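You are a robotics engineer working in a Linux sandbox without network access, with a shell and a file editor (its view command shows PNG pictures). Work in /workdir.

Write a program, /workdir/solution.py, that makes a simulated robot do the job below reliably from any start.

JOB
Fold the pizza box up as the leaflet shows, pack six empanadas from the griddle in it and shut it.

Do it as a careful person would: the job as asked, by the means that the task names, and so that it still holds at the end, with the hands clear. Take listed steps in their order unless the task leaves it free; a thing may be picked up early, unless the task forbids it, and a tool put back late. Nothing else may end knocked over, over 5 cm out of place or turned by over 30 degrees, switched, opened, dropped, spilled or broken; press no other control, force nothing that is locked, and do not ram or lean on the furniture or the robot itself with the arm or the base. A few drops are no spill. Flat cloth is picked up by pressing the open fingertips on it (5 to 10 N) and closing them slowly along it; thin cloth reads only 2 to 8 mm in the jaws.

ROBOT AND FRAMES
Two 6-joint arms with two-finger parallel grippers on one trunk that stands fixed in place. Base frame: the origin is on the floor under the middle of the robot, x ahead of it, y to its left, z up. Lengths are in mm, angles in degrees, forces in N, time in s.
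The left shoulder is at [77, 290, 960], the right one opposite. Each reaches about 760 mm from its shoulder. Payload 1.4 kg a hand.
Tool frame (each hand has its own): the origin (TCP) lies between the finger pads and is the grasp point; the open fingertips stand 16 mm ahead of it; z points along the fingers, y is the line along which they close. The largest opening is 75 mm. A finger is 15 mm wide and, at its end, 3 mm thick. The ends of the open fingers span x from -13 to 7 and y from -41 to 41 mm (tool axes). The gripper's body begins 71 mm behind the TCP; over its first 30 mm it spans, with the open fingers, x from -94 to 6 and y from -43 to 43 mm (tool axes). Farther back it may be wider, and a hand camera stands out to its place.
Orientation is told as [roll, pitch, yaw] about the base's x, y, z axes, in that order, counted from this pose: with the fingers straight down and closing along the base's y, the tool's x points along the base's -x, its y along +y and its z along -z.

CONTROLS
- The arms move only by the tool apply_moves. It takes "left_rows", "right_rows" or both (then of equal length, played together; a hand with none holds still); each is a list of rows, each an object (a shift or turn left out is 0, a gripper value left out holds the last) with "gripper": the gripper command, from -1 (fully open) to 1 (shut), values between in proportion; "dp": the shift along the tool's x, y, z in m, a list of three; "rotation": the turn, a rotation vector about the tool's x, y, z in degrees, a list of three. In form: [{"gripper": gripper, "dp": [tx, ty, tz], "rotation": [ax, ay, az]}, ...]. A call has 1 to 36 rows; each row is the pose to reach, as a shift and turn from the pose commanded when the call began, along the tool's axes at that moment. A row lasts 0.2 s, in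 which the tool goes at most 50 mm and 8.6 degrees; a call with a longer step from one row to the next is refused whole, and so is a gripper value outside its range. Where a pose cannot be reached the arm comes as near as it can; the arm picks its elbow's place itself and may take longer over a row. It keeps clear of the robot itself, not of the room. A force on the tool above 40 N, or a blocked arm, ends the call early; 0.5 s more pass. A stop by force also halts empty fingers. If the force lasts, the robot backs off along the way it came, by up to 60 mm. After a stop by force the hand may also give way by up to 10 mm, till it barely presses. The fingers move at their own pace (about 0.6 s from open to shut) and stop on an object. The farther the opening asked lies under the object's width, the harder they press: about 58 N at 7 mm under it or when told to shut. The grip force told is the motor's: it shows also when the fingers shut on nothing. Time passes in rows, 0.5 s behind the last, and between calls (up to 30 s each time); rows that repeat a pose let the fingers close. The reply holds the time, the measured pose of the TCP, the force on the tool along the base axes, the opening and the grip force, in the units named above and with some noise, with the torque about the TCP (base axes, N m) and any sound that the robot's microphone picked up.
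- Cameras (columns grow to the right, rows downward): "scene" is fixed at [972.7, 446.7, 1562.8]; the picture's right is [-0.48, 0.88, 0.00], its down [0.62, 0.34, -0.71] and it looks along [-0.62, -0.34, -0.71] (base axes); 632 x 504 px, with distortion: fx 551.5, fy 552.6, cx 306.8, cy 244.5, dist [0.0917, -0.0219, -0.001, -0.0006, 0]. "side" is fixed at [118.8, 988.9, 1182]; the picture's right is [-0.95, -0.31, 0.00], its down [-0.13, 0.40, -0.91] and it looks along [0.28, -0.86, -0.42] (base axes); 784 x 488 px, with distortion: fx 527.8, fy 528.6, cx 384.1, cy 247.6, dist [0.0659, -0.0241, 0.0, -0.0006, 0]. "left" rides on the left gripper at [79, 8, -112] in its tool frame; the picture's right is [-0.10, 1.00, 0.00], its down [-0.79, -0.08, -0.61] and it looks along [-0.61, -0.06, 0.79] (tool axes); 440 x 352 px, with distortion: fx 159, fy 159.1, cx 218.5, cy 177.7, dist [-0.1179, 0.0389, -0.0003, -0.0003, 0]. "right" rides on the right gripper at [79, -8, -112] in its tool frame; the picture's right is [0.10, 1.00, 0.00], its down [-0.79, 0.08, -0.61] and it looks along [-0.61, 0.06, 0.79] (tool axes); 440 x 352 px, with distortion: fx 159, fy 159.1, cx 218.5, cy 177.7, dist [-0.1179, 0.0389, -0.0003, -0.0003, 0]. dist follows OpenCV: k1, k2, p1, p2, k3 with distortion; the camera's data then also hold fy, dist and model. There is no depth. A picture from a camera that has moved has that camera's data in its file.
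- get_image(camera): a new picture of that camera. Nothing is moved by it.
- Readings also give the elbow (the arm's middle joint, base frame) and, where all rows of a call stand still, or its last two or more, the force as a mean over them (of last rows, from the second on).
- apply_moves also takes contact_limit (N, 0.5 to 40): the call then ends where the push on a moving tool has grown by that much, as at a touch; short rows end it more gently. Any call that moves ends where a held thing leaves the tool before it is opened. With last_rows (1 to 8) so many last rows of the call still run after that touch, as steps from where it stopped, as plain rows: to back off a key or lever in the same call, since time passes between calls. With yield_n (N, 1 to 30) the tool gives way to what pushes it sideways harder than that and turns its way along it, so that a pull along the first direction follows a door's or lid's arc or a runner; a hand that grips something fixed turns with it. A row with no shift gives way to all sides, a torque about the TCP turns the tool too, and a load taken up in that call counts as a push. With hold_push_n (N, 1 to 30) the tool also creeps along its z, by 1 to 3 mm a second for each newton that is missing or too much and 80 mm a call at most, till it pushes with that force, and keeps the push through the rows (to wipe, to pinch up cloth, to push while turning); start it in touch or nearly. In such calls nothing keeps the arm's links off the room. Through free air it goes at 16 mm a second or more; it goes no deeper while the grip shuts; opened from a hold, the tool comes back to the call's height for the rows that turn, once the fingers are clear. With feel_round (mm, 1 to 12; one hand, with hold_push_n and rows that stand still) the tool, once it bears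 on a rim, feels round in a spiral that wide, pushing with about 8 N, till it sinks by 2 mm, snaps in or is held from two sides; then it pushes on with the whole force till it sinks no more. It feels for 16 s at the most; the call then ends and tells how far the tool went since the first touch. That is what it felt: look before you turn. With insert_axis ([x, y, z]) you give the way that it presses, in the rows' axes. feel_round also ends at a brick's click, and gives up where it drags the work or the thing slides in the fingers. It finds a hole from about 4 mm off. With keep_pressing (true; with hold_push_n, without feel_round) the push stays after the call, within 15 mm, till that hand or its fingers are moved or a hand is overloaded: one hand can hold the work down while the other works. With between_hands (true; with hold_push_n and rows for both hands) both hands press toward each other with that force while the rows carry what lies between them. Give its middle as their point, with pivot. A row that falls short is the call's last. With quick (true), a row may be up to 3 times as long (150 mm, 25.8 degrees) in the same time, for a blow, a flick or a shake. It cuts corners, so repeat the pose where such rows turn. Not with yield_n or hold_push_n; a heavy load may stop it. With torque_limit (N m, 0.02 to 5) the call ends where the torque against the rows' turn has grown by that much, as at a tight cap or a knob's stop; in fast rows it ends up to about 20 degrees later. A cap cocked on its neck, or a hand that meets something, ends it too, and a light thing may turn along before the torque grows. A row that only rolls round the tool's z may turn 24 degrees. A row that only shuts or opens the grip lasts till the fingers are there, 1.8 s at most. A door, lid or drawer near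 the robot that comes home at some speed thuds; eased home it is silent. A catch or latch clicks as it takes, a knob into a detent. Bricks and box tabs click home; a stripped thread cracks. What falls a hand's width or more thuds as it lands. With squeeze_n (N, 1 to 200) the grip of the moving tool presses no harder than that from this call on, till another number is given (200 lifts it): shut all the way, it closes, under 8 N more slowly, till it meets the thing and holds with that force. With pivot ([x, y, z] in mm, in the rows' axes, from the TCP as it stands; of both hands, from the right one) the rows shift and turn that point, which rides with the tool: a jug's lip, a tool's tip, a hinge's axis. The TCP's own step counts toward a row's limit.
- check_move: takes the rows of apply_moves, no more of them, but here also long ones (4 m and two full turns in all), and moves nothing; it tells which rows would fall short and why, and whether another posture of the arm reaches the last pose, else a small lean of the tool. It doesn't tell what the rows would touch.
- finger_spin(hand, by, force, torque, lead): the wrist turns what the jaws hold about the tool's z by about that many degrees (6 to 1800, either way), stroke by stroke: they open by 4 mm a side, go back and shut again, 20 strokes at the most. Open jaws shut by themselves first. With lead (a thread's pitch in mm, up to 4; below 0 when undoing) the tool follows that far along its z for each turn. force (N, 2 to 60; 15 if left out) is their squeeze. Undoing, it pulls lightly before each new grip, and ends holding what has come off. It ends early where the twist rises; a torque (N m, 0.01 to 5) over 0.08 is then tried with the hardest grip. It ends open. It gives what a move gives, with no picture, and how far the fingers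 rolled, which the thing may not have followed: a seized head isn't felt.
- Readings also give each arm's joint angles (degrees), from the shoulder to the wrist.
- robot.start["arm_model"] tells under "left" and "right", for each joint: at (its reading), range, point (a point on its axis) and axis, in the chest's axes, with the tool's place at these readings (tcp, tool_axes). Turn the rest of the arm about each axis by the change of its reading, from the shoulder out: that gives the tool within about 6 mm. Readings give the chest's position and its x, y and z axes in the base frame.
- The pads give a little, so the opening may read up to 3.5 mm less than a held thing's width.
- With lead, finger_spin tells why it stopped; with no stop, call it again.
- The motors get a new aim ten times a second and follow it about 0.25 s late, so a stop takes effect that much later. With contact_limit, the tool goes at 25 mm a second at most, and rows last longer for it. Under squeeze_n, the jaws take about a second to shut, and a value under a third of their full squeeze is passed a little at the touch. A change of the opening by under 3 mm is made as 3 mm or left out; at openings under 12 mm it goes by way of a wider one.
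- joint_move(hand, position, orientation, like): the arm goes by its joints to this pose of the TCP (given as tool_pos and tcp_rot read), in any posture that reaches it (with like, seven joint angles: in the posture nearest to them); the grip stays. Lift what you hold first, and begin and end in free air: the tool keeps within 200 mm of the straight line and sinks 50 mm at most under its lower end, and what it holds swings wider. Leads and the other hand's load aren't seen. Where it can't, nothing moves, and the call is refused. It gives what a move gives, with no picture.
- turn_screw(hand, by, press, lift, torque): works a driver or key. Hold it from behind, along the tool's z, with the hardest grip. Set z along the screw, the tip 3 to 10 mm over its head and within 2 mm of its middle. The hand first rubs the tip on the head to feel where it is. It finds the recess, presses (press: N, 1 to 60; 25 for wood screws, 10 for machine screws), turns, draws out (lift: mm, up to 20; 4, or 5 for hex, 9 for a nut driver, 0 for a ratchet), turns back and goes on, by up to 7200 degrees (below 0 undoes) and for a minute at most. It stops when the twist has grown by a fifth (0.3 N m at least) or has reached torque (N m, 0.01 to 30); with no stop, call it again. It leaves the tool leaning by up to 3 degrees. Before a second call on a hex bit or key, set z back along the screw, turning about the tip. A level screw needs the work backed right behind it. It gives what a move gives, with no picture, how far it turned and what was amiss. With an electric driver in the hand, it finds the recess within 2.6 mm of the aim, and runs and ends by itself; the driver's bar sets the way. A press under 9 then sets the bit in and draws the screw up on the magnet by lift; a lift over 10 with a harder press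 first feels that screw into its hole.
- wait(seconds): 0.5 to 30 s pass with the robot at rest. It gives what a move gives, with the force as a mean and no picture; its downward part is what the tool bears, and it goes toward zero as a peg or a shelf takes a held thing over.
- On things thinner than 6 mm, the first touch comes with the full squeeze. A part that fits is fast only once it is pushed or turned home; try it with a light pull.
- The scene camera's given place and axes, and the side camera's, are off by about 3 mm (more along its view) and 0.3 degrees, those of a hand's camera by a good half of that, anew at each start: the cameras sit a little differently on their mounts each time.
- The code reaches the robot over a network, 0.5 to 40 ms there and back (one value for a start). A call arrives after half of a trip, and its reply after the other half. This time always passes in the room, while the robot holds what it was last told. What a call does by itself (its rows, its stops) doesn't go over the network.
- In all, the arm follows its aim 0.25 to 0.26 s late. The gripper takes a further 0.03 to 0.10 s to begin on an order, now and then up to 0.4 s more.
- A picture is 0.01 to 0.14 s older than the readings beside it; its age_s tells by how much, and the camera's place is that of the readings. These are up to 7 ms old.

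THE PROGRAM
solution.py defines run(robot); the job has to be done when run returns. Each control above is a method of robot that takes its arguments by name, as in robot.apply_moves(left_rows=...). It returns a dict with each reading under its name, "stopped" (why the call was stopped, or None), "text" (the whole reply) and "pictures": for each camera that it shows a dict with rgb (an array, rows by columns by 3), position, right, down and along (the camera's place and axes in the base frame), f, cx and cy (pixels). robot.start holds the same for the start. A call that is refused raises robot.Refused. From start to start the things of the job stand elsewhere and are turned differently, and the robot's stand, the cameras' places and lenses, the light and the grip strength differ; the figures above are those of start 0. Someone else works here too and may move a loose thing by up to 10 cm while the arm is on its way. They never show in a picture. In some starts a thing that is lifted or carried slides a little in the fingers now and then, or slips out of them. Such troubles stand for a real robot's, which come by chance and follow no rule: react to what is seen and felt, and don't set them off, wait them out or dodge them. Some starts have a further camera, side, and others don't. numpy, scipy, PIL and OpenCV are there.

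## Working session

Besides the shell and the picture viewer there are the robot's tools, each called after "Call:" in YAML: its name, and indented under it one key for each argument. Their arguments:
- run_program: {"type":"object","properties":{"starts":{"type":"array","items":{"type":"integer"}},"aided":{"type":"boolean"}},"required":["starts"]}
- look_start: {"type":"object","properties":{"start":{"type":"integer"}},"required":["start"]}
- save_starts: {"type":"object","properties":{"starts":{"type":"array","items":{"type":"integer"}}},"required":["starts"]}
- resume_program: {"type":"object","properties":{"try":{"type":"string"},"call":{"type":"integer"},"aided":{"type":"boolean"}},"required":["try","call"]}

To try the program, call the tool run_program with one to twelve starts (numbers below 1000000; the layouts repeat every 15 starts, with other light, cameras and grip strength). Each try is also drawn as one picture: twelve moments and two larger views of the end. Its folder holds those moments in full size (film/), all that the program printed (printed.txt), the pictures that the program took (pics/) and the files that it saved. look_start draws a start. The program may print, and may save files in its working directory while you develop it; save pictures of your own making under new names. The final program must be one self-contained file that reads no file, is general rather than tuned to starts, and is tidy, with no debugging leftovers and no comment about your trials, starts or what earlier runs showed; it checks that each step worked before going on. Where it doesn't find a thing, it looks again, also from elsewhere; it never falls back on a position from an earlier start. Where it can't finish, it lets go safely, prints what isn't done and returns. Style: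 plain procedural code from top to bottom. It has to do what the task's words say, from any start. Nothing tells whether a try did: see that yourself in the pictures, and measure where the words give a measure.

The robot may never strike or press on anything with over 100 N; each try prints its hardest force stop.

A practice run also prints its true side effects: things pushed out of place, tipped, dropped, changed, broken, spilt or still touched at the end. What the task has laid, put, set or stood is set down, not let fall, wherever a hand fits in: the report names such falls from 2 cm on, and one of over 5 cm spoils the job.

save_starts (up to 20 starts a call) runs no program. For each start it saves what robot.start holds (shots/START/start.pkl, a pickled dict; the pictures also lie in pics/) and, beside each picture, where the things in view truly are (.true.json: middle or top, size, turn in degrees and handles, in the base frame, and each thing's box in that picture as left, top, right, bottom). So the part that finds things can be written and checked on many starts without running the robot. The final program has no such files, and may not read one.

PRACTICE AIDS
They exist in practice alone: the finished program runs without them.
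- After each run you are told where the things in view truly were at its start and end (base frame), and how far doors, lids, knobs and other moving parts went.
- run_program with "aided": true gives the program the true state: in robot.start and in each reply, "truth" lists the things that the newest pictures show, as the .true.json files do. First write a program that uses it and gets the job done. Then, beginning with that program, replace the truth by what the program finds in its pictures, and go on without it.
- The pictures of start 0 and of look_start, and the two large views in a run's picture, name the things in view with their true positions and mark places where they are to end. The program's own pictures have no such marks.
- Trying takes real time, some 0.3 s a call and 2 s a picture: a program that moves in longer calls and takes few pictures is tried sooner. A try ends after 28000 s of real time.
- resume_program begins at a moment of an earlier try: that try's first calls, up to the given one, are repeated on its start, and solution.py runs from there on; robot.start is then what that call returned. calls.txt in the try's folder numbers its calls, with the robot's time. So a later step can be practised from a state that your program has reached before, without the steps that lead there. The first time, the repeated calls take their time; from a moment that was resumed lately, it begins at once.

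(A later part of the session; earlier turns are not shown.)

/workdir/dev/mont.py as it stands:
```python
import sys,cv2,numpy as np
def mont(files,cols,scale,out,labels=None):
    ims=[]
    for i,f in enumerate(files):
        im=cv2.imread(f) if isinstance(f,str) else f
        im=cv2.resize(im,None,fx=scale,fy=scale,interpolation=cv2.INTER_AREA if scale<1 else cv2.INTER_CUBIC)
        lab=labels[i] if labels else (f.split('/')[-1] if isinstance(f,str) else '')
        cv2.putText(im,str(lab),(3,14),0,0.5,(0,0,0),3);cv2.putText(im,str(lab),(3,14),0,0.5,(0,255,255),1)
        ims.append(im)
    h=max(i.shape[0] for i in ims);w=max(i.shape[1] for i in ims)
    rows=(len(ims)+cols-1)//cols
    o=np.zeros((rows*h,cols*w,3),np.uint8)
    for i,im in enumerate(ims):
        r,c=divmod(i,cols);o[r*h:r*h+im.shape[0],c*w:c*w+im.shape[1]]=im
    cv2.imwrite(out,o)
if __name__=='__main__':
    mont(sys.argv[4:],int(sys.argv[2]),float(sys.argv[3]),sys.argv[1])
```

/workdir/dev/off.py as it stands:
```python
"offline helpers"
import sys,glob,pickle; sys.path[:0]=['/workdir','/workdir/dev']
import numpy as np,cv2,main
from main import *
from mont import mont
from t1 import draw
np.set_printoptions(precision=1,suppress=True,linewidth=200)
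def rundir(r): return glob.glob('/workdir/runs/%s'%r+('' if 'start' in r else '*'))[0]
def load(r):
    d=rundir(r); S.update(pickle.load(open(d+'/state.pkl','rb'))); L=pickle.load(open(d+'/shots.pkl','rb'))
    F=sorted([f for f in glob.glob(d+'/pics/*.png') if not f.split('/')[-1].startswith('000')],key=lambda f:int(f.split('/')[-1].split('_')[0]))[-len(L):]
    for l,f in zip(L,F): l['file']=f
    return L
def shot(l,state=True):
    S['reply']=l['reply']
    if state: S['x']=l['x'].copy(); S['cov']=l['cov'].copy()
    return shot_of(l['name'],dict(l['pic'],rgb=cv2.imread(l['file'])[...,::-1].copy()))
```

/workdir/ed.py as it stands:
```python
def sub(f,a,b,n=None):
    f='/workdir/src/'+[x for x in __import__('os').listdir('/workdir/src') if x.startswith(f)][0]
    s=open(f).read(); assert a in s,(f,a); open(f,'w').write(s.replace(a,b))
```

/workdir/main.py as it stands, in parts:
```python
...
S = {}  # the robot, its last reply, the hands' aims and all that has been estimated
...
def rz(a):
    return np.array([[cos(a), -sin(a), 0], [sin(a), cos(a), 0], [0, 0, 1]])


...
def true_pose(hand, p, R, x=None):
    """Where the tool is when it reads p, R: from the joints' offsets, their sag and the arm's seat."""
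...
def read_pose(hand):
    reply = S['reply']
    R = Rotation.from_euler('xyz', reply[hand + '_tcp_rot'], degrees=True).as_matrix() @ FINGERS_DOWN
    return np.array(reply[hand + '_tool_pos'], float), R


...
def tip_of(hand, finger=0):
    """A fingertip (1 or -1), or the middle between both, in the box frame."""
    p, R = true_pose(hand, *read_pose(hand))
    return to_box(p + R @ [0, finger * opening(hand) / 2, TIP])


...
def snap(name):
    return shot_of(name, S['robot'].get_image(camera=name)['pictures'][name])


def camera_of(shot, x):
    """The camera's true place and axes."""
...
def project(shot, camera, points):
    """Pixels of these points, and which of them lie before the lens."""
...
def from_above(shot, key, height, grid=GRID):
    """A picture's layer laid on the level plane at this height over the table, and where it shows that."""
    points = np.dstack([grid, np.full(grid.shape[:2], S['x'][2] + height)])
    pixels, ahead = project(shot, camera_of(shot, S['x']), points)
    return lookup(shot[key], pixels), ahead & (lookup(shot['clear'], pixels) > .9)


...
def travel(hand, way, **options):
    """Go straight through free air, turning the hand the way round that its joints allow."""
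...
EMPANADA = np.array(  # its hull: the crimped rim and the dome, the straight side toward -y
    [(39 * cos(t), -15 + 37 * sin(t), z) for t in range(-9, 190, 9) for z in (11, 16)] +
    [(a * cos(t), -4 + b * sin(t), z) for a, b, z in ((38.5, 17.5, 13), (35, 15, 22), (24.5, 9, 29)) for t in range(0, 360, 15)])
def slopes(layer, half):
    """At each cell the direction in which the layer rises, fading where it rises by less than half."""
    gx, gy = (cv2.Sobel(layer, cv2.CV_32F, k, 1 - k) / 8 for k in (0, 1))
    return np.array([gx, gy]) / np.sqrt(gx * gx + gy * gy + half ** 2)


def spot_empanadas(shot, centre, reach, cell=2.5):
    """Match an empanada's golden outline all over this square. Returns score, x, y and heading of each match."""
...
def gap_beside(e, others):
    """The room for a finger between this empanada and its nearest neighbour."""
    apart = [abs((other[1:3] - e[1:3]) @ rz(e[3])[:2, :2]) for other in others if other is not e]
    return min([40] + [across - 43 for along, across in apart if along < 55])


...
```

```bash
cd /workdir; cat > dev/t10.py <<'E'
from off import *
import sys
ims=[]
for run,ns in (('111_start12',(487,489,502,504)),('111_start2',None)):
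    LL=load(run); L={l['n']:l for l in LL}
    if ns is None: ns=[l['n'] for l in LL if l['n']>440][6:14]; ns=[n for n in ns if tip_of('right')[2]<999]
    for n in ns:
        l=L[n]; s=shot(l); T=[t for t in l['T'] if t['name']=='empanada']
        if tip_of('right')[2]>100: continue
        tip=true_pose('right',*read_pose('right'))[0]
        t=min(T,key=lambda t:np.linalg.norm(np.array(t['centre'][:2])-tip[:2]))
        f=spot_empanadas(s,np.array(t['centre'][:2]),40)
        print(n,np.round(t['centre']),round(t['yaw']),f, 'table',S['x'][2].round(1),'tip',tip_of('right'),l['reply']['right_tcp_rot'])
        im=s['picture']['rgb'].copy()
        for e in f[:1]:
            P=EMPANADA@rz(e[3]).T+[e[1],e[2],S['x'][2]]
            px=project(s,camera_of(s,S['x']),P)[0]; cv2.polylines(im,[cv2.convexHull(np.rint(px).astype(np.int32))],True,(0,255,0),1)
        ims.append(im)
ims=ims[:6]+[0*ims[0]]*(6-len(ims))
cv2.imwrite('dev/out/a.png',np.vstack([np.hstack(ims[:3]),np.hstack(ims[3:])])[...,::-1])
E
python3 dev/t10.py
```

```text
487 [ 279. -112.  757.] 5 [array([   0.3,  274.1, -110.8,    1.3])] table 738.7 tip [-121.8 -160.5   77.5] [-1.5, 2.4, 7.1]
489 [ 279. -112.  757.] 5 [] table 738.7 tip [-123.9 -160.5   45.2] [-1.2, 2.4, 4.1]
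502 [ 279. -112.  757.] 5 [array([   0.4,  273.9, -110.5,    2. ])] table 738.7 tip [-121.7 -160.9   76.9] [-1.5, 2.4, 6.1]
504 [ 279. -112.  757.] 5 [] table 738.7 tip [-123.4 -161.6   45.6] [-1.4, 2.5, 4.3]
463 [ 242. -224.  757.] 9 [array([   0.2,  236.3, -224.5,    6.4])] table 740.0 tip [-161.6 -273.5   76.3] [-2.3, 15.1, 6.8]
465 [ 242. -224.  757.] 9 [] table 740.0 tip [-165.2 -274.2   44.6] [-2.1, 15.2, 3.8]
```

View /workdir/dev/out/a.png

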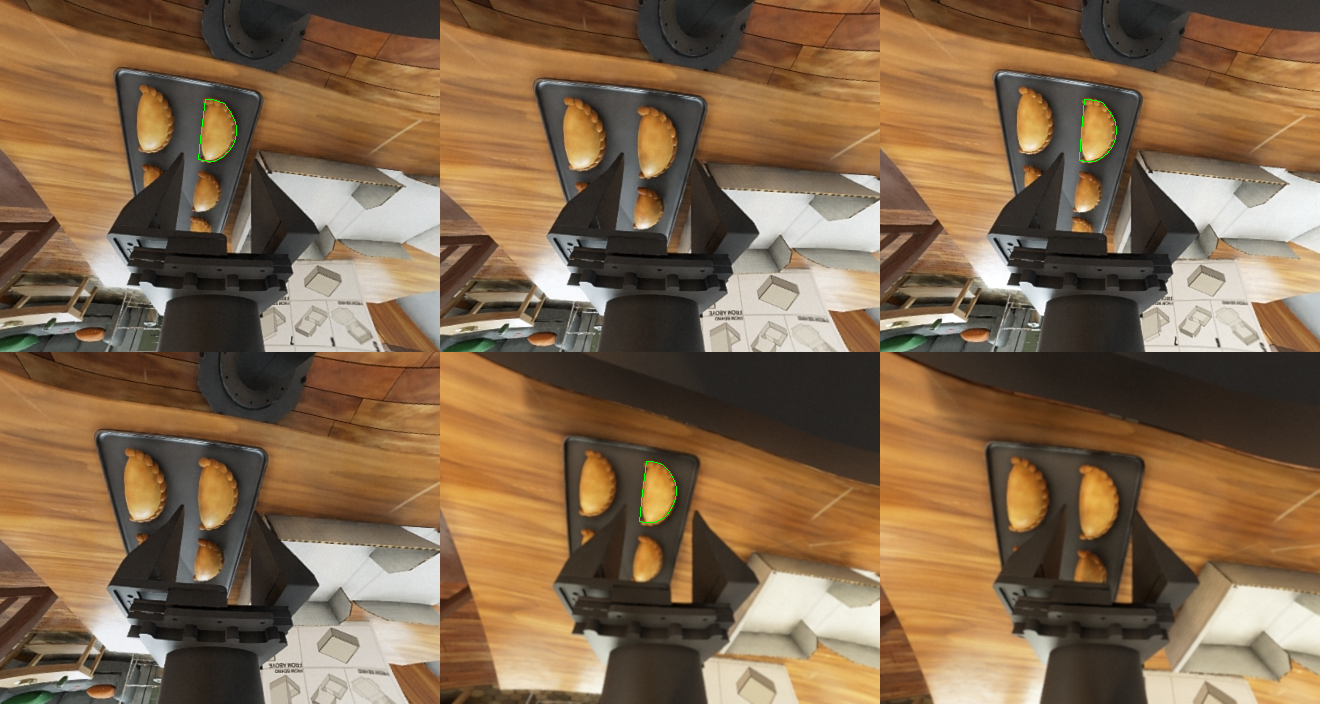

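```bash
cd /workdir; cat src/b_sight.py
```

```text
# ---------------------------------------------------------------- what is estimated
# One Kalman filter holds the box's pose, its creases' angles, the arms' errors and the errors of
# the cameras' mounts. Every picture of the box improves all of them.

def layout():
    """Each part's slice of the state, and the spread of all before anything is seen."""
    arm = [2] * 6 + [.1, .1, .8, .8] + [4] * 3 + [.5] * 3 + [1.3] * 3 + [.2] * 3
    parts = {'box': [8, 8, 8, 1.5], 'creases': [.2] * len(CREASES), 'left': arm, 'right': arm,
             'scene': [3] * 3 + [.3] * 3, 'side': [3] * 3 + [.3] * 3,
             'shake': [.6] * 3 + [.15] * 3 + [.3]}
    ends = np.cumsum([len(part) for part in parts.values()])
    slices = {name: slice(end - len(parts[name]), end) for name, end in zip(parts, ends)}
    return slices, np.concatenate(list(parts.values()))


PART, SPREAD = layout()
CREASE = {name: PART['creases'].start + i for i, name in enumerate(CREASES)}
ROUGH_TABLE = 740


def angle(name):
    return S['x'][CREASE[name]]


def box_frame(x=None):
    x = S['x'] if x is None else x
    return x[:3], rz(x[3])


def to_box(p):
    c, R = box_frame()
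    return (p - c) @ R


def believe(index, value, spread):
    """Forget what was known of these entries of the state and start from this."""
    index = np.arange(len(SPREAD))[index]
    S['x'][index] = value
    S['cov'][index, :] = S['cov'][:, index] = 0
    S['cov'][index, index] = np.square(spread)


def true_pose(hand, p, R, x=None):
    """Where the tool is when it reads p, R: from the joints' offsets, their sag and the arm's seat."""
    e = (S['x'] if x is None else x)[PART[hand]]
    q = inverse(hand, p, R)
    _, _, points, axes = links(hand, q)
    middles = np.vstack([(points[1:4] + points[2:5]) / 2, points[4] + 70 * R[:, 2]])
    weights = np.outer(vec(1.3, 1, .8, .9) * 9.81e-3, DOWN)
    loads = [np.cross(middles[k:] - points[k + 1], weights[k:]).sum(0) @ axes[k + 1] for k in range(4)]
    p, R = forward(hand, q + e[:6] + np.r_[0, loads * e[6:10], 0])
    seat = turned(e[13:16])
    return seat @ (p - SHOULDER[hand]) + SHOULDER[hand] + e[10:13], seat @ R


def reading_for(hand, p, R):
    """What the tool must read to be truly at p, R."""
    a, A = p, R
    for _ in range(3):
        b, B = true_pose(hand, a, A)
        a, A = a + p - b, R @ B.T @ A
    return a, A


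def read_pose(hand):
    reply = S['reply']
    R = Rotation.from_euler('xyz', reply[hand + '_tcp_rot'], degrees=True).as_matrix() @ FINGERS_DOWN
    return np.array(reply[hand + '_tool_pos'], float), R


def opening(hand):
    return S['reply'][hand + '_gripper_width']


def tip_of(hand, finger=0):
    """A fingertip (1 or -1), or the middle between both, in the box frame."""
    p, R = true_pose(hand, *read_pose(hand))
    return to_box(p + R @ [0, finger * opening(hand) / 2, TIP])


def panel_frames(x):
    """For each panel, the turn and shift that take it from the flat blank to where it is."""
    c, R = box_frame(x)
    frames = {'base': (R, c + UP * CARD / 2)}
    for name in CREASES:
        parent, point, axis, _ = PANELS[name]
        fold, p = turned(vec(*axis, 0) * x[CREASE[name]]), vec(*point, 0)
        R, t = frames[parent]
        frames[name] = (R @ fold, t + R @ (p - fold @ p))
    return frames


# ---------------------------------------------------------------- pictures

def shot_of(name, picture):
    """A picture, with how white and how brown its pixels are and where the own hand hides the view."""
    rgb = picture['rgb'].astype(np.float32)
    shot = dict(name=name, picture=picture, rgb=rgb, white=rgb[..., 2] - .4 * rgb[..., 0],
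                brown=1 - (rgb[..., 2] + 8) / (rgb[..., 0] + 8), clear=np.ones(rgb.shape[:2], np.float32))
    u, _, vt = np.linalg.svd(np.c_[picture['right'], picture['down'], picture['along']])
    shot['told'] = (np.array(picture['position'], float), u @ vt)
    if name in HANDS:
        p, R = shot['tool'] = read_pose(name)
        w = opening(name) / 2
        outline = [(x, s * y, z) for s in (-1, 1) for x, y, z in
                   ((10, w + 7, 20), (-10, w + 7, 20), (10, w + 32, -55), (10, 50, -60), (10, 60, -100), (0, 45, -140))]
        pixels, _ = project(shot, shot['told'], p + np.array(outline) @ R.T)
        cv2.fillConvexPoly(shot['clear'], cv2.convexHull(np.clip(pixels, -999, 999).astype(np.int32)), 0)
    shot['clear'][:3] = shot['clear'][-3:] = shot['clear'][:, :3] = shot['clear'][:, -3:] = 0
    return shot


def snap(name):
    return shot_of(name, S['robot'].get_image(camera=name)['pictures'][name])


def camera_of(shot, x):
    """The camera's true place and axes."""
    name, (c, A) = shot['name'], shot['told']
    e = x[PART[name]][-6:]
    if name in HANDS:
        (p0, R0), (p, R) = shot['tool'], true_pose(name, *shot['tool'], x)
        c, A = p + R @ (R0.T @ (c - p0) + e[:3]), R @ turned(e[3:]) @ R0.T @ A
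    else:
        c, A = c + e[:3], turned(e[3:]) @ A
    shake = x[PART['shake']]
    return c + shake[:3], turned(shake[3:6]) @ A


def project(shot, camera, points):
    """Pixels of these points, and which of them lie before the lens."""
    picture = shot['picture']
    d = (points - camera[0]) @ camera[1]
    depth = np.maximum(d[..., 2], 1)
    x, y = d[..., 0] / depth, d[..., 1] / depth
    ahead = x * x + y * y < 4.8
    r2 = np.minimum(x * x + y * y, 4.8)
    k1, k2, p1, p2, k3 = picture.get('dist', [0] * 5)
    k = 1 + r2 * (k1 + r2 * (k2 + r2 * k3))
    column = picture['f'] * (x * k + 2 * p1 * x * y + p2 * (r2 + 2 * x * x)) + picture['cx']
    row = picture.get('fy', picture['f']) * (y * k + p1 * (r2 + 2 * y * y) + 2 * p2 * x * y) + picture['cy']
    return np.stack([column, row], -1), ahead & (d[..., 2] > 1)


def lookup(image, pixels):
    grid = np.clip(pixels, -9, 9999).astype(np.float32)
    if grid.size == 0:
        return np.zeros(grid.shape[:-1])
    if grid.ndim == 2:
        return cv2.remap(image, grid[None], None, cv2.INTER_LINEAR)[0]
    return cv2.remap(image, grid, None, cv2.INTER_LINEAR)


def cast(frames, eye, rays):
    """How far each ray gets, whether it ends on white card, and on which panel and plane."""
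    reach, white, struck = np.full(len(rays), 1e9), np.zeros(len(rays), bool), np.full((len(rays), 2), -1)
    for index, name in enumerate(NAMES):
        (R, t), (planes, whites, _) = frames[name], SLABS[name]
        normals = planes[:, :3] @ R.T
        slope = rays @ normals.T
        way = (planes[:, 3] - normals @ (eye - t)) / np.where(abs(slope) < 1e-9, 1e-9, slope)
        entries = np.where(slope < 0, way, -1e9)
        plane, entry = entries.argmax(1), entries.max(1)
        hit = (entry < np.where(slope < 0, 1e9, way).min(1)) & (entry > 0) & (entry < reach)
        reach[hit], white[hit] = entry[hit], whites[plane[hit]]
        struck[hit, 0], struck[hit, 1] = index, plane[hit]
    return reach, white, struck


def outline_in(shot, x, panels, camera=None):
    """Rim points where the picture should show white card beside a cut edge or the table."""
    camera, frames = camera or camera_of(shot, x), panel_frames(x)
    crease = RIM[:, 7].astype(int)
    bent = (crease == 0) | (x[PART['creases']][crease - 1] > 25)
    rim = RIM[bent & np.isin(RIM[:, 6], [NAMES.index(name) for name in panels])]
    panel = rim[:, 6].astype(int)
    R, t = (np.array([frames[name][k] for name in NAMES])[panel] for k in (0, 1))
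    points, along = np.einsum('nij,nj->ni', R, rim[:, :3]) + t, np.einsum('nij,nj->ni', R, rim[:, 3:6])
    pixels, ahead = project(shot, camera, points)
    keep = ahead & (lookup(shot['clear'], pixels) > .9)
    rim, panel, points, along, pixels = rim[keep], panel[keep], points[keep], along[keep], pixels[keep]
    distance = np.linalg.norm(points - camera[0], axis=1)
    ray = unit(points - camera[0])
    across = unit(np.cross(along, ray))
    beside = across * .8 / shot['picture']['f']
    reach, white, struck = cast(frames, camera[0], np.vstack([ray, ray + beside, ray - beside]))
    n = len(points)
    plus, minus = white[n:2 * n], white[2 * n:]
    face = np.where(plus[:, None], struck[n:2 * n], struck[2 * n:])
    far_rim = (face[:, 0] == panel) & (face[:, 1] == (rim[:, 2] > 0))
    keep = (reach[:n] > distance - 1.5) & (plus != minus) & ~far_rim & (abs((ray * along).sum(1)) < .96)
    across = np.where(plus[:, None], -across, across)
    tangent = unit(project(shot, camera, points + along)[0] - pixels)
    normal = np.c_[-tangent[:, 1], tangent[:, 0]]
    normal *= np.sign(((project(shot, camera, points + across)[0] - pixels) * normal).sum(1))[:, None]
    return dict(points=points[keep], along=along[keep], across=across[keep], pixels=pixels[keep],
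                normal=normal[keep], panel=panel[keep])


def edges_near(shot, seen, span):
    """For each point: the offset of the best step from white to brown within span, and its height."""
    offsets = np.arange(-span - 3, span + 3.01, .5)
    grid = seen['pixels'][:, None] + seen['normal'][:, None] * offsets[:, None]
    white, brown, clear = (lookup(shot[key], grid) for key in ('white', 'brown', 'clear'))
    step = white[:, 4:-8] - white[:, 8:-4]
    browner = np.maximum(brown[:, 8:-4], brown[:, 11:-1]) - brown[:, 1:-11]
    score = np.where((browner > .07) & (clear[:, 6:-6] > .9), step, 0) * (1 - .4 * (offsets[6:-6] / span) ** 2)
    k = np.clip(score.argmax(1), 1, step.shape[1] - 2)
    rows = np.arange(len(k))
    before, peak, after = step[rows, k - 1], step[rows, k], step[rows, k + 1]
    fine = np.clip(.5 * (before - after) / np.minimum(before - 2 * peak + after, -1e-6), -1, 1)
    found = (score[rows, k] > 0) & (peak >= before) & (peak >= after)
    return offsets[6:-6][k] + .5 * fine, np.where(found, peak, 0)


def sensitivity(shot, x, seen):
    """How far each point moves along its normal in the picture for each entry of the state."""
    camera, frames, points = camera_of(shot, x), panel_frames(x), seen['points']
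    g = np.stack([((project(shot, camera, points + d)[0] - seen['pixels']) * seen['normal']).sum(1)
                  for d in np.eye(3) * .1], 1) / .1
    H = np.zeros((len(points), len(x)))
    H[:, :3], H[:, 3] = g, np.radians((g * np.cross(UP, points - x[:3])).sum(1))
    for name in CREASES:
        (R, t), (_, point, axis, _) = frames[name], PANELS[name]
        moved = np.isin(seen['panel'], [NAMES.index(n) for n in carried_by(name)])
        swing = np.cross(R @ vec(*axis, 0), points - t - R @ vec(*point, 0))
        H[:, CREASE[name]] = moved * np.radians((g * swing).sum(1))
    by_camera = -np.c_[g, np.radians(np.cross(points - camera[0], g))]
    for i in range(PART[shot['name']].start, PART[shot['name']].stop):
        c, A = camera_of(shot, x + .01 * np.eye(len(x))[i])
        H[:, i] = by_camera @ np.r_[c - camera[0], turn_of(A @ camera[1].T)] / .01
    H[:, PART['shake']] = np.c_[by_camera, np.ones(len(points))]
    return H


def fit(shot, panels=NAMES):
    """Improve the state by one picture. Returns how many rim points were found, and of how many."""
    believe(PART['shake'], 0, SPREAD[PART['shake']])
    prior, information = S['x'].copy(), np.linalg.inv(S['cov'])
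    x, cov, span = prior, S['cov'], None
    for settled in range(-6, 2):
        seen = outline_in(shot, x, panels)
        if len(seen['points']) < 8:
            return 0, 0
        H = sensitivity(shot, x, seen)
        if span is None:
            span = np.clip(2.5 * np.percentile(np.sqrt(((H @ cov) * H).sum(1)), 80), 3, 26).round()
        offset, height = edges_near(shot, seen, span)
        weight, change, scale = (height > 10) / .8 ** 2, np.zeros(len(x)), max(.6, span / 6)
        miss = offset + .3 - x[-1]
        for softer in (3, 2, 1, 1):
            W = weight / (1 + ((miss - H @ change) / (softer * scale)) ** 2) / max(1, scale) ** 2
            cov = np.linalg.inv(information + H.T @ (W[:, None] * H))
            change = cov @ (H.T @ (W * miss) - information @ (x - prior))
        x = x + change
        found = (height > 10) & (abs(miss - H @ change) < 1.2)
        if span == 3 and abs(H @ change).max() < 1:
            break
        span = max(3, round(span * .6))
    hidden = ~found & (lookup(shot['rgb'][..., 0], seen['pixels'] - 3 * seen['normal']) < 55)
    found, of = int(found.sum()), int((~hidden).sum())
    if found >= .4 * of:
        S['x'], S['cov'] = x, cov
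    believe(PART['shake'], 0, SPREAD[PART['shake']])
    return found, of


# ---------------------------------------------------------------- the table from above

CELL, MAP_CORNER, MAP_SIZE = 2.5, vec(40, -620), (380, 560)
GRID = np.stack(np.meshgrid(*(MAP_CORNER[k] + CELL * np.arange(MAP_SIZE[k]) for k in (0, 1)), indexing='ij'), -1)


def from_above(shot, key, height, grid=GRID):
    """A picture's layer laid on the level plane at this height over the table, and where it shows that."""
    points = np.dstack([grid, np.full(grid.shape[:2], S['x'][2] + height)])
    pixels, ahead = project(shot, camera_of(shot, S['x']), points)
    return lookup(shot[key], pixels), ahead & (lookup(shot['clear'], pixels) > .9)


def on_map(image, points):
    cells = np.rint((points[..., :2] - MAP_CORNER) / CELL).astype(int)
    return image[np.clip(cells[..., 0], 0, MAP_SIZE[0] - 1), np.clip(cells[..., 1], 0, MAP_SIZE[1] - 1)]


def search_pose(shots, panels, reach, swing, step):
    """Try the box all over this range of places and turns, and believe the best."""
    x = S['x']
    line = np.arange(-reach, reach + .1, step)
    shifts = np.stack(np.meshgrid(line, line), -1).reshape(-1, 1, 2).astype(np.float32)
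    turns = np.arange(-swing, swing + .1, step / 4)
    score = np.zeros((len(turns), len(shifts)))
    for shot in shots:
        white, shown = from_above(shot, 'white', CARD)
        white = cv2.GaussianBlur(np.clip(white, 0, 70), None, .5 * step / CELL)
        white[~shown] = np.nan
        eye = camera_of(shot, x)[0]
        seen = outline_in(shot, x, panels)
        level = np.flatnonzero(abs(seen['along'][:, 2]) < .3)
        level = level[::1 + len(level) // 110]
        if len(level) == 0:
            continue
        points, out = seen['points'][level], np.cross(UP, seen['along'][level])
        out *= np.sign(((project(shot, (eye, camera_of(shot, x)[1]), points + out)[0] - seen['pixels'][level])
                        * seen['normal'][level]).sum(1))[:, None]
        parallax = ((eye[2] - x[2] - CARD) / np.maximum(eye[2] - points[:, 2], 20))[:, None]
        for i, turn in enumerate(turns):
            centred = (points - x[:3]) @ rz(turn).T + x[:3] - eye
            spots = eye[:2] + (centred[:, :2] + shifts) * parallax
            aside = step * (out @ rz(turn).T)[:, :2]
            drop = on_map(white, spots - aside) - on_map(white, spots + aside)
            score[i] += np.nansum(np.clip(drop, -20, 40) - 6, 1)
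    score -= 40 * (np.linalg.norm(shifts[:, 0], axis=1) / reach + abs(turns)[:, None] / swing)
    i, k = np.unravel_index(score.argmax(), score.shape)
    believe([0, 1, 3], np.r_[x[:2] + shifts[k, 0], x[3] + turns[i]], [step * .6, step * .6, step / 6])


def search_crease(shots, name, low, high, panels):
    """Try a crease at every angle of this range, and believe the best."""
    x, cameras = S['x'].copy(), [camera_of(shot, S['x']) for shot in shots]
    angles, scores = np.arange(low, high + .1, 2.5), []
    for a in angles:
        x[CREASE[name]], score = a, 0
        for shot, camera in zip(shots, cameras):
            seen = outline_in(shot, x, panels, camera)
            if len(seen['points']):
                offset, height = edges_near(shot, seen, 3)
                score += (np.clip(height / 25, 0, 1) * np.exp(-(offset / 2) ** 2) - .3).sum()
        scores.append(score)
    believe(CREASE[name], angles[np.argmax(scores)], 3)
    return max(scores)
```

```bash
cd /workdir; cat > dev/t11.py <<'E'
from off import *
def parts(shot,centre,heading,cell=2.5,reach=20):
    line, n = np.arange(-reach - 66, reach + 66.1, cell), int(60 / cell)
    grid = np.stack(np.meshgrid(line, line, indexing='ij'), -1) + centre[:2]
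    rgb, shown = from_above(shot, 'rgb', 12, grid)
    shown = cv2.erode(shown.astype(np.float32), np.ones((5, 5)))
    gold = cv2.GaussianBlur(rgb[..., 0] - rgb[..., 2], None, 1.2 / cell)
    fields, gold = shown * slopes(gold, 4 * cell), shown * np.clip((gold - 40) / 45, 0, 1)
    eye = camera_of(shot, S['x'])[0]
    slant = (centre[:2] - eye[:2]) / (eye[2] - S['x'][2] - 20)
    points = EMPANADA @ rz(heading).T
    hull = cv2.convexHull(np.rint(((points[:, :2] + slant * (points[:, 2:] - 12)) / cell + n) * 16).astype(np.int32))
    inside = cv2.fillConvexPoly(np.zeros((2 * n + 1,) * 2, np.uint8), hull[:, 0, ::-1].copy(), 255, cv2.LINE_AA, 4)
    inside = cv2.GaussianBlur(inside.astype(np.float32), None, 1 / cell)
    kernels = slopes(inside, 90)
    match = sum(cv2.filter2D(field, -1, kernel) for field, kernel in zip(fields, kernels)) / np.hypot(*kernels).sum()
    gap = cell * cv2.distanceTransform((inside < 128).astype(np.uint8), cv2.DIST_L2, 5)
    ring = (abs(gap - 7) < 2.5).astype(np.float32)
    within, around = (cv2.filter2D(gold, -1, part / part.sum()) for part in (inside, ring))
    sc=match*np.maximum(0,within-1.5*around)*(abs(grid - centre[:2]).max(-1) <= reach); i,j=np.unravel_index(sc.argmax(),sc.shape)
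    print('  match %.2f within %.2f around %.2f'%(match[i,j],within[i,j],around[i,j]),grid[i,j],'slant',slant.round(2))
    im=(rgb*(.4+.6*shown[...,None])).astype(np.uint8); im=cv2.resize(im,None,fx=5,fy=5)
    pts=(hull[:,0]/16-n+[i,j]+.5)[:,::-1]*5
    cv2.polylines(im,[np.rint(pts).astype(np.int32)],True,(0,255,0),1)
    return im,cv2.resize(np.dstack([gold*255]*3).astype(np.uint8),None,fx=5,fy=5)
ims=[]
for run,ns in (('111_start12',(487,489)),('111_start2',(463,465))):
    LL=load(run); L={l['n']:l for l in LL}
    for n in ns:
        l=L[n]; s=shot(l); T=[t for t in l['T'] if t['name']=='empanada']
        tip=true_pose('right',*read_pose('right'))[0]
        t=min(T,key=lambda t:np.linalg.norm(np.array(t['centre'][:2])-tip[:2]))
        print(n,t['centre'],t['yaw'])
        ims.append(np.vstack(parts(s,np.array(t['centre'][:2]),t['yaw'])))
cv2.imwrite('dev/out/a.png',np.hstack(ims)[...,::-1])
E
python3 dev/t11.py
```

```text
487 [279.0, -112.0, 757.0] 5.0
  match 0.54 within 0.63 around 0.00 [ 273.  -110.5] slant [0.4 0.1]
489 [279.0, -112.0, 757.0] 5.0
  match 0.38 within 0.38 around 0.00 [ 275.5 -110.5] slant [0.5 0.1]
463 [242.0, -224.0, 757.0] 9.0
  match 0.44 within 0.50 around -0.00 [ 236. -225.] slant [0.2 0.1]
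465 [242.0, -224.0, 757.0] 9.0
  match 0.34 within 0.33 around 0.00 [ 236. -225.] slant [0.3 0.1]
```

View /workdir/dev/out/a.png

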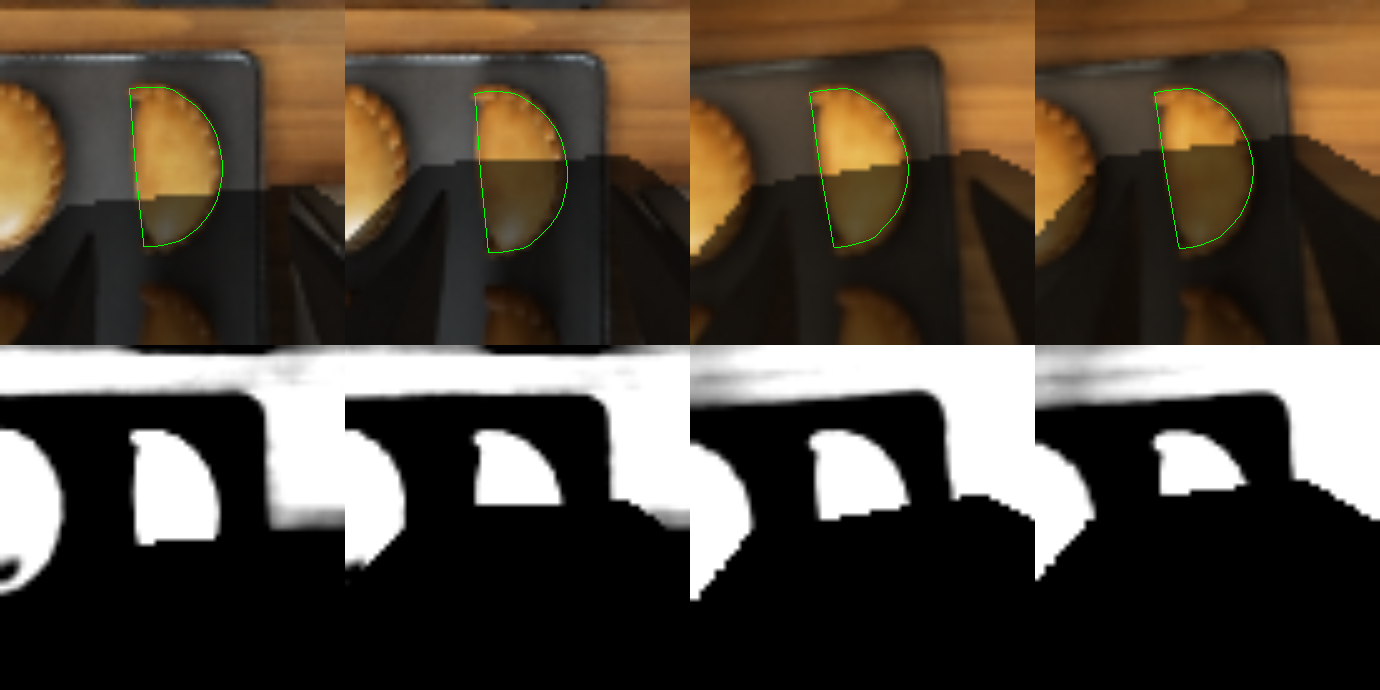

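```bash
cd /workdir; cat > dev/t12.py <<'E'
from off import *
import re
for run in sys.argv[1:]:
    LL=load(run); d=rundir(run); log=open(d+'/log.txt').read()
    ns=[int(m)+1 for m in re.findall(r'^\.(\d+) empanadas_from/travel',log,re.M)]
    L={l['n']:l for l in LL}; res={0:[],1:[]}
    for n in ns[:40]:
        if n not in L: continue
        l=L[n]; s=shot(l); T=[t for t in l['T'] if t['name']=='empanada']
        z=tip_of('right')[2]; tip=true_pose('right',*read_pose('right'))[0]
        if z>100: continue
        t=min(T,key=lambda t:np.linalg.norm(np.array(t['centre'][:2])-tip[:2])); c=np.array(t['centre'][:2])
        out=[]
        for k in (0,1):
            if k: s['clear'][3:-3,3:-3]=1
            f=spot_empanadas(s,c,40)
            out.append(' '.join('%.2f(%.1f,%.1f,%.0f)'%(e[0],*(e[1:3]-c),(e[3]-t['yaw']+90)%180-90) for e in f))
        print(run,n,'z%.0f p%.0f'%(z,l['reply']['right_tcp_rot'][1]),out[0],'|',out[1])
E
(python3 dev/t12.py 111_start12 111_start0 111_start1 | awk 'NR<5||NR>14' > /tmp/a.txt &  python3 dev/t12.py 111_start2 111_start7 111_start14 | awk 'NR<3||NR>14' > /tmp/b.txt; wait); cat /tmp/a.txt /tmp/b.txt | cut -c4-120
```

```text
_start12 487 z78 p2 0.34(-4.9,1.2,-4) | 0.70(-4.6,1.6,-1)
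_start12 489 z45 p2  | 0.70(-3.5,1.5,-1)
_start12 502 z77 p2 0.36(-5.1,1.5,-3) | 0.73(-4.6,2.1,-1)
_start12 504 z46 p2  | 0.69(-3.5,1.5,-2)
_start0 594 z78 p-32 0.49(-2.1,-1.9,-1) | 0.49(-2.1,-1.9,-1)
_start0 596 z44 p-32 0.28(-1.6,-2.2,-4) | 0.37(-2.0,-1.0,-1)
_start0 617 z79 p-32 0.48(-0.9,-2.9,-2) | 0.48(-0.9,-2.9,-2)
_start0 619 z43 p-32 0.32(-2.3,-1.8,-2) | 0.42(-1.1,-1.0,-3)
_start0 640 z79 p-32 0.48(-2.0,-1.8,-0) | 0.48(-2.0,-1.8,-0)
_start0 642 z43 p-32 0.33(-2.8,-3.0,-2) | 0.42(-1.9,-2.6,-1)
_start0 663 z77 p-32 0.45(-2.1,-1.3,-1) | 0.45(-2.1,-1.3,-1)
_start0 665 z45 p-32 0.35(-3.0,-1.7,-3) | 0.40(-2.2,-1.0,-1)
_start0 686 z78 p-32 0.48(-1.3,-1.6,-1) | 0.48(-1.3,-1.6,-1)
_start0 688 z44 p-32 0.34(-1.9,-1.2,-3) | 0.41(-0.9,-1.0,-2)
_start1 577 z76 p-28 0.60(2.1,-0.1,0) | 0.60(2.1,-0.1,0)
_start1 579 z46 p-29 0.37(1.1,1.2,2) | 0.53(2.3,1.0,1)
_start1 600 z78 p-29 0.65(2.0,0.7,0) | 0.65(2.0,0.7,0)
_start1 602 z45 p-29 0.36(0.6,1.5,1) | 0.59(2.3,1.7,0)
_start1 623 z77 p-29 0.64(1.9,0.4,-0) | 0.64(1.9,0.4,-0)
_start1 625 z46 p-29 0.37(0.6,2.2,1) | 0.61(2.7,2.6,1)
_start1 646 z78 p-28 0.61(1.8,0.3,1) | 0.61(1.8,0.3,1)
_start1 648 z45 p-28 0.37(0.8,2.0,2) | 0.55(2.7,2.0,2)
_start1 672 z78 p-29 0.53(-0.1,-1.0,-2) | 0.53(-0.1,-1.0,-2)
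_start1 674 z44 p-29 0.34(0.2,1.7,3) | 0.39(-1.6,0.7,0)
_start1 695 z80 p-29 0.58(0.9,0.5,-0) | 0.58(0.9,0.5,-0)
_start1 697 z45 p-29 0.35(1.0,2.5,2) | 0.45(0.3,1.9,2)
_start2 448 z76 p15 0.23(-5.8,-0.5,-3) | 0.81(-4.6,0.8,1)
_start2 450 z44 p15  | 0.80(-3.6,0.9,-0)
_start7 582 z76 p-30 0.64(1.5,0.7,0) | 0.64(1.5,0.7,0)
_start7 584 z47 p-31 0.32(1.8,0.1,2) | 0.59(1.8,-1.3,0)
_start7 605 z77 p-29 0.72(-0.6,2.2,-2) | 0.72(-0.6,2.2,-2)
_start7 607 z46 p-29 0.40(0.4,1.1,-2) | 0.74(-0.8,3.0,-2)
_start7 628 z77 p-32 0.61(1.2,0.2,1) | 0.61(1.2,0.2,1)
_start7 630 z46 p-32 0.35(1.8,0.5,3) | 0.55(1.4,0.4,0)
_start7 654 z78 p-31 0.63(1.8,-0.1,0) | 0.63(1.8,-0.1,0)
_start7 656 z47 p-31 0.37(2.0,0.2,3) | 0.57(2.7,-1.3,2)
_start7 677 z75 p-31 0.58(1.0,-1.0,-0) | 0.58(1.0,-1.0,-0)
_start7 679 z44 p-31 0.27(1.4,-1.4,1) | 0.52(0.7,-1.1,-1)
_start14 473 z78 p-29 0.50(-0.6,-1.0,-1) | 0.50(-0.6,-1.0,-1)
_start14 475 z44 p-29 0.26(-2.0,-0.4,-3) | 0.34(-1.4,0.0,-1)
_start14 496 z78 p-29 0.44(-1.2,-0.6,-1) | 0.44(-1.2,-0.6,-1)
_start14 498 z44 p-28 0.24(-1.0,-1.6,-4) | 0.33(-0.9,-1.0,-1)
_start14 519 z79 p-30 0.48(-1.8,0.3,-2) | 0.48(-1.8,0.3,-2)
_start14 521 z44 p-30 0.31(-2.7,0.7,-3) | 0.39(-2.2,1.5,-1)
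_start14 542 z77 p-29 0.49(-0.8,-1.6,-1) | 0.49(-0.8,-1.6,-1)
_start14 544 z43 p-29 0.27(-2.0,-0.4,-2) | 0.35(-2.2,0.1,0)
_start14 568 z77 p-30 0.47(-4.0,-1.1,-1) | 0.47(-4.0,-1.1,-1)
_start14 570 z49 p-30 0.31(-1.6,-0.6,-2) | 0.35(-0.9,-0.7,-1)
_start14 591 z81 p-33 0.47(-1.8,0.3,-1) | 0.47(-1.8,0.3,-1)
_start14 593 z42 p-33 0.29(-2.9,0.9,-2) | 0.35(-2.7,1.5,-1)
```

```bash
cd /workdir; python3 - <<'E'
from ed import sub
sub('h_','''def empanadas_from(views, least=.3):''','''def look_closely(e, view):
    """This empanada as seen from just above it, partly between the fingers. None if it is gone."""
    travel('right', view)
    shot = snap('right')
    shot['clear'][3:-3, 3:-3] = 1
    return next((other for other in spot_empanadas(shot, e[1:3], 40) if np.linalg.norm(other[1:3] - e[1:3]) < 15), None)


def empanadas_from(views, least=.3):''')
sub('h_','''        seen = [other for other in empanadas_from([(view, e[1:3], 40)], .2) if np.linalg.norm(other[1:3] - e[1:3]) < 15]
        if not seen:
            return False
        e, trail = seen[0], tip_of('right') - view['tip']
''','''        e = look_closely(e, view)
        if e is None:
            return False
        trail = tip_of('right') - view['tip']
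''')
sub('h_','''    lying, tidied, y = [], 0, -200
''','''    lying, tried, tidied, y = [], [], 0, -200
''')
sub('h_','''key=lambda e: e[1] + 400 * (gap_beside(e, lying) < 12))''','''key=lambda e: e[1] + 400 * (gap_beside(e, lying) < 12) +
                           200 * sum(np.linalg.norm(e[1:3] - spot) < 20 for spot in tried))''')
sub('h_','''        taken = [place_in_box''','''        tried.append(e[1:3])
        taken = [place_in_box''')
E
./lg 111_start3 'MARK pack' '' 170; cat src/i_lid.py
```

```text
MARK pack 645
651 stop_front:1518 r[-3,-107,26] F[6,3,-2] w0/46 
== lift_lid 
>> look t1205/2005 box 386,62,3 err [-5.  1. -0.]  
655 lift_lid:1535 l[10,354,22] F[3,2,-1] w2/26 LF=60
656 lift_lid:1538 l[11,121,255] F[3,-13,4] w2/26 box=(389,57,741,3,0) LID=14 LF=50
657 lift_lid:1539 LID=13
658 lift_lid:1540 l[15,297,165] F[-1,0,-3] w2/26 box=(390,59,744,3,2) LID=1 LF=60
659 lift_lid:1542 l[9,299,269][8,346,252] F[2,0,0] w50/0 box=(390,59,741,3,0) LF=58
== swing_lid 
661 swing_lid:1560 l[22,334,38] F[-3,-8,3] w0/46 LID=-1
662 swing_lid:1561 l[5,45,182] F[1,-3,0] w0/46 LID=23
663 swing_lid:1563 l[6,23,142] F[-8,1,-13] w0/46 box=(390,58,741,3,0) LID=41 RW=81
664 swing_lid:1564 r[-2,-223,135][-2,-152,160] F[-1,-2,1] w75/0 BW=91 RBE=95
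665 swing_lid:1565 l[14,26,127] F[-1,-3,-15] w0/47 box=(394,49,741,2,0) LBE=94 RW=80
>> look t1253/2112 box 387,49,2 err [-7.  0.  0.] RW 86(79) 
== tuck 
671 tuck:1593 r[-2,-126,144][-1,-52,141] F[4,9,-10] w74/0 BW=90 LID=41 LF=114 RW=78
672 tuck:1595 l[0,106,42] F[4,-4,-2] w0/46 box=(394,40,741,2,0) BW=77 RBE=94 LID=23
673 fold_flap_in:1584 r[-4,-100,94][-5,-26,111] F[4,2,2] w75/0 
674 fold_flap_in:1584 r[-2,-80,91][-2,-7,106] F[7,7,1] w75/0 
675 fold_flap_in:1584 r[0,-75,84][-1,-1,99] F[6,6,0] w75/0 
676 fold_flap_in:1584 r[-1,-79,69][-1,-6,85] F[2,0,-1] w75/0 
677 fold_flap_in:1584 r[0,-85,61][0,-12,78] F[3,1,-1] w75/0 
678 fold_flap_in:1584 r[2,-100,57][3,-26,65] F[3,4,0] w75/0 
679 tuck:1599 r[-6,-126,57][-6,-51,59] F[-4,-6,1] w75/0 box=(393,18,741,0,0) BW=68 LID=24
680 tuck:1600 r[-7,-137,55][-9,-62,55] F[1,-4,-8] w75/0 box=(391,7,741,0,0) BW=63
681 tuck:1601 
682 tuck:1604 l[-1,180,147] F[4,0,3] w0/46 LID=21 LF=65
683 tuck:1606 r[-11,-137,150][-11,-62,150] F[5,3,4] w75/0 
685 shut_lid:1635 
695 stop_front:1518 r[0,-105,29] F[5,3,-2] w0/42 
== swing_lid 
697 swing_lid:1560 l[23,334,39] F[-4,-9,2] w0/46 
698 swing_lid:1561 l[4,40,183] F[8,-6,4] w0/46 LID=29
699 swing_lid:1563 l[3,25,122] F[-1,1,-1] w0/46 BW=87 LID=35
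700 swing_lid:1564 r[-2,-225,135][-2,-155,160] F[4,1,2] w75/0 box=(388,-32,741,3,0) BW=74 LID=29
701 swing_lid:1565 l[1,45,87] F[-2,-1,-2] w0/46 BW=66 LID=26
!! look the box was lost from sight
== back_off 
723 stop_front:1518 r[-1,-107,25] F[0,1,-1] w0/44 
== swing_lid 
725 swing_lid:1560 l[20,333,41] F[1,-1,-1] w0/46 
726 swing_lid:1561 l[4,40,182] F[5,-4,3] w0/47 LID=27
727 swing_lid:1563 l[2,26,118] F[-6,4,-1] w0/46 BW=72 LID=30
728 swing_lid:1564 r[-1,-224,134][-1,-154,160] F[-2,0,1] w75/0 box=(387,-42,741,3,0) BW=69 LID=27
729 swing_lid:1565 l[-1,44,86] F[2,-1,-2] w0/46 BW=61 LID=24
!! look the box was lost from sight
== back_off 
751 stop_front:1518 r[0,-107,26] F[0,2,-1] w0/46 BW=42
== swing_lid 
753 swing_lid:1560 l[21,336,39] F[-4,-12,3] w0/41 
754 swing_lid:1561 l[4,39,183] F[8,-5,3] w0/40 LID=26
755 swing_lid:1563 l[2,27,120] F[-2,2,-1] w0/41 BW=68 LID=29
756 swing_lid:1564 r[0,-225,133][0,-155,159] F[-4,0,2] w74/0 box=(386,-49,741,4,0) BW=66 LID=27
757 swing_lid:1565 l[-1,43,86] F[1,1,-1] w0/41 BW=58 LID=24
!! look the box was lost from sight
== back_off 
779 stop_front:1518 r[-2,-107,25] F[5,2,-1] w0/45 BW=42
== swing_lid 
781 swing_lid:1560 l[21,334,41] F[-1,-5,1] w0/44 
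782 swing_lid:1561 l[5,40,181] F[5,-4,3] w0/45 LID=26
783 swing_lid:1563 l[1,25,118] F[-1,2,1] w0/45 BW=66 LID=28
784 swing_lid:1564 r[-2,-225,135][-3,-154,161] F[1,0,1] w75/0 
785 swing_lid:1565 l[-1,42,86] F[-1,2,-2] w0/44 BW=58 LID=24
!! look the box was lost from sight
== back_off 
!!!! the lid does not stay shut
>> END t1517/2715 box 387,49,2 err [ 1. 98. -2.] BW 90(58) LID 59(23) RW 86(78) LF 57(64) 


# ---------------------------------------------------------------- shutting the lid

def on_lid(wall, bend, s, off=0, u=5):
    """The point s along the lid and off its outer face, with the back wall and the lid's crease at these folds."""
    t = wall + bend
    return vec(u, HALF + WALL * cos(wall) + s * cos(t) + off * sin(t), 1.5 + WALL * sin(wall) + s * sin(t) - off * cos(t))


def lid_lies_flat():
    travel('left', at((20, 300, 250), ori(0, 0, -5), 75))
    shots, x, cov = [snap(name) for name in ['left'] + S['fixed']], S['x'].copy(), S['cov'].copy()
    believe(CREASE['lid'], 0, 1)
    if search_crease(shots, 'back wall', 0, 40, carried_by('lid')) > 25 and angle('back wall') < 11:
        return True
    S['x'], S['cov'] = x, cov
    return False


def stop_front():
    """Stand the shut right hand before the front wall, so that the box can't slide that way."""
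    R = ori(0, 30, -25)
    travel('right', at((0, -140, 110), R, 0), squeeze_n=200)
    move('right', at((0, -120, 26), R, 0), at((0, -105, 26), R, 0), step=12)


def lift_lid():
    """Raise the lid by its flap till the back wall's crease has given. Let go, it rests clear of the table."""
    look('left', [at((20, 330, 130), ori(), 75)], {'back wall': (0, 12), 'lid flap': (40, 100)}, 14)
    fold, rest = angle('lid flap'), angle('back wall')

    def gripping(t, w=3, ask=0, load=0):
        push = 1.2 * toward(-t) - min(1, t / 15) * toward(90 - t)
        P = on_lid(.85 * t, .15 * t, LID_LENGTH, u=10) + 20 * toward(90 - t - fold)
        ways = [at(P, ori(0, min(fold - 90 + t, 42) - less, -24 - t / 10), w, ask=ask, push=load * push)
                for less in range(0, 21, 2)]
        return next((way for way in ways if reaches('left', way)), ways[-1])

    start, folds = gripping(rest, 40, 40), np.linspace(rest, 85, 13)
    travel('left', dict(start, tip=start['tip'] - 70 * start['R'][:, 2]), squeeze_n=25)
    move('left', start, *[gripping(rest)] * 5, step=20)
    if not 1 < opening('left') < 8:
        raise Trouble('the lid flap is not in the jaws')
    move('left', *[gripping(t, load=1) for t in folds[1:]], step=15)
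    dwell(5)
    move('left', *[gripping(t) for t in folds[11:4:-1]], step=20)
    end = gripping(folds[5], 50, 50)
    move('left', *[end] * 3, dict(end, tip=end['tip'] - 50 * end['R'][:, 2]),
         at(end['tip'] + (0, 20, 100), ori(0, -20, -20), 50), step=20)


def swing_lid():
    """Get under the lid's edge with the shut left hand, swing it over and hold it ajar."""
    def leaned(lean):
        return ori(0, -lean, -12 - .4 * lean)

    def under_edge(wall, bend, lean, depth, force=0):
        R = leaned(lean)
        return at(on_lid(wall, bend, 193, 2) + depth * R[:, 2] + 4 * R[:, 1], R, 0, push=force * toward(-wall - bend))

    def on_face(wall, bend, s, R, force):
        return at(on_lid(wall, bend, s, 3), R, 0, push=force * toward(-wall - bend))

    start = under_edge(14, 0, 55, 30)
    travel('left', dict(start, tip=start['tip'] + (0, 75, 160)), squeeze_n=200)
    move('left', dict(start, tip=start['tip'] + (0, 60, 0)), dict(start, tip=start['tip'] + (0, 10, 0)))
    move('left', under_edge(25, 5, 55, 35, 1.5), under_edge(45, 10, 48, 45, 1.5), on_face(65, 14, 140, leaned(35), 1.5),
         on_face(82, 18, 140, leaned(20), 1.5), on_face(90, 25, 140, leaned(8), 1.5), step=12)
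    move('left', on_face(90, 38, 125, ori(0, -8, -15), 1.8), on_face(90, 48, 100, ori(0, -20, -15), 2.2), step=10)
    move('right', at((0, -150, 45), ori(0, 25, -25), 0), at((0, -190, 150), ori(0, 20, -25), 75))
    move('left', on_face(90, 60, 70, ori(0, -40, -15), 3), step=10)
    believe([CREASE['back wall'], CREASE['lid']], (90, 59), (2, 4))


FRONT_VIEWS = [at((20, -190, 150), ori(0, 25, -20), 75), at((0, -210, 170), ori(70, 0, -25), 75)]


def on_lid_top(ajar, s, roll, push=(0, 0, 0), off=2):
    return at(on_lid(90, 90 - ajar, s, off, 0), ori(0, roll, -20), 75, 1, push=push)


def fold_flap_in(farther):
    """One right fingertip keeps the lid down while the other takes the flap in behind the front wall."""
    S['lag'], force = np.zeros(6), 3.5
    for ajar, v, z, share in ((24, -104, 100, .4), (21, -90, 91, .8), (18, -84, 81, 1), (14, -84, 69, 1),
                              (10, -85, 60, .9), (5, -89, 58, .4)):
        R = ori(0, atan(WALL + 5 + (HALF - v - 74) * sin(ajar) / cos(ajar) - z, 74), -20)
        for _ in range(4):
            way = at((0, v + farther, z), R, 75, -1, push=share * vec(0, force, -2), other=DOWN)
            if press_on('right', way, .6, step=6)[1] > -2 or share < 1:
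                break
            force += .8
    return tip_of('right', 1)[2] < 77


def tuck():
    """The right hand takes the lid over from the left, which then backs the box, and presses it home."""
    travel('right', on_lid_top(30, 160, -5, off=65), squeeze_n=200)
    move('right', on_lid_top(30, 150, -5, off=40), on_lid_top(30, 150, -3), on_lid_top(26, 150, 0, 1.5 * DOWN), step=12)
    R = ori(0, -15, -12)
    move('left', at(on_lid(90, 60, 70, 20), ori(0, -40, -15), 0), at((0, 135, 70), ori(0, -25, -12), 0),
         at((0, 125, 38), R, 0), at((0, 107, 38), R, 0, push=(0, -2, 0)), step=12)
    for farther in (0, 3, 6):
        if fold_flap_in(farther):
            move('right', on_lid_top(5, 150, 3, (0, -1.5, -2)), step=8)
            move('right', on_lid_top(3, 165, 0, (0, -1, -3)), on_lid_top(0, 170, 0, 8 * DOWN), step=6)
            dwell(5)
            break
        move('right', on_lid_top(16, 130, 5), on_lid_top(26, 150, 0), step=8)
    move('left', at((0, 140, 38), R, 0), at((0, 180, 150), R, 0))
    P = tip_of('right', 1)
    move('right', *[at(P + height * UP, ori(0, 0, -20), 75, 1) for height in (2, 100)], step=12)


def lid_is_shut():
    """No empanada may show through the opening, and the lid's edges must lie level with the walls."""
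    shots = []
    for view in FRONT_VIEWS:
        travel('right', view)
        shots.append(snap('right'))
    c, B = box_frame()
    grid = np.stack(np.meshgrid(*[np.arange(-70, 71, 4)] * 2), -1) @ B[:2, :2].T + c[:2]
    if (from_above(shots[0], 'brown', WALL, grid)[0] > .45).mean() > .1:
        return False
    believe([CREASE['back wall'], CREASE['lid'], CREASE['lid flap']], 90, 1)
    recognise(shots + [snap(name) for name in S['fixed']], {'lid': (72, 95)}, 14)
    return angle('back wall') + angle('lid') > 176


def shut_lid():
    for attempt in range(5):
        try:
            flat = lid_lies_flat()
            stop_front()
            if flat:
                lift_lid()
            swing_lid()
            look('right', FRONT_VIEWS, {'lid': (40, 80), 'lid flap': (30, 100)}, 14)
            tuck()
            park('left')
            dwell(15)
            if lid_is_shut():
                return
        except Trouble:
            back_off()
    raise Trouble('the lid does not stay shut')
```

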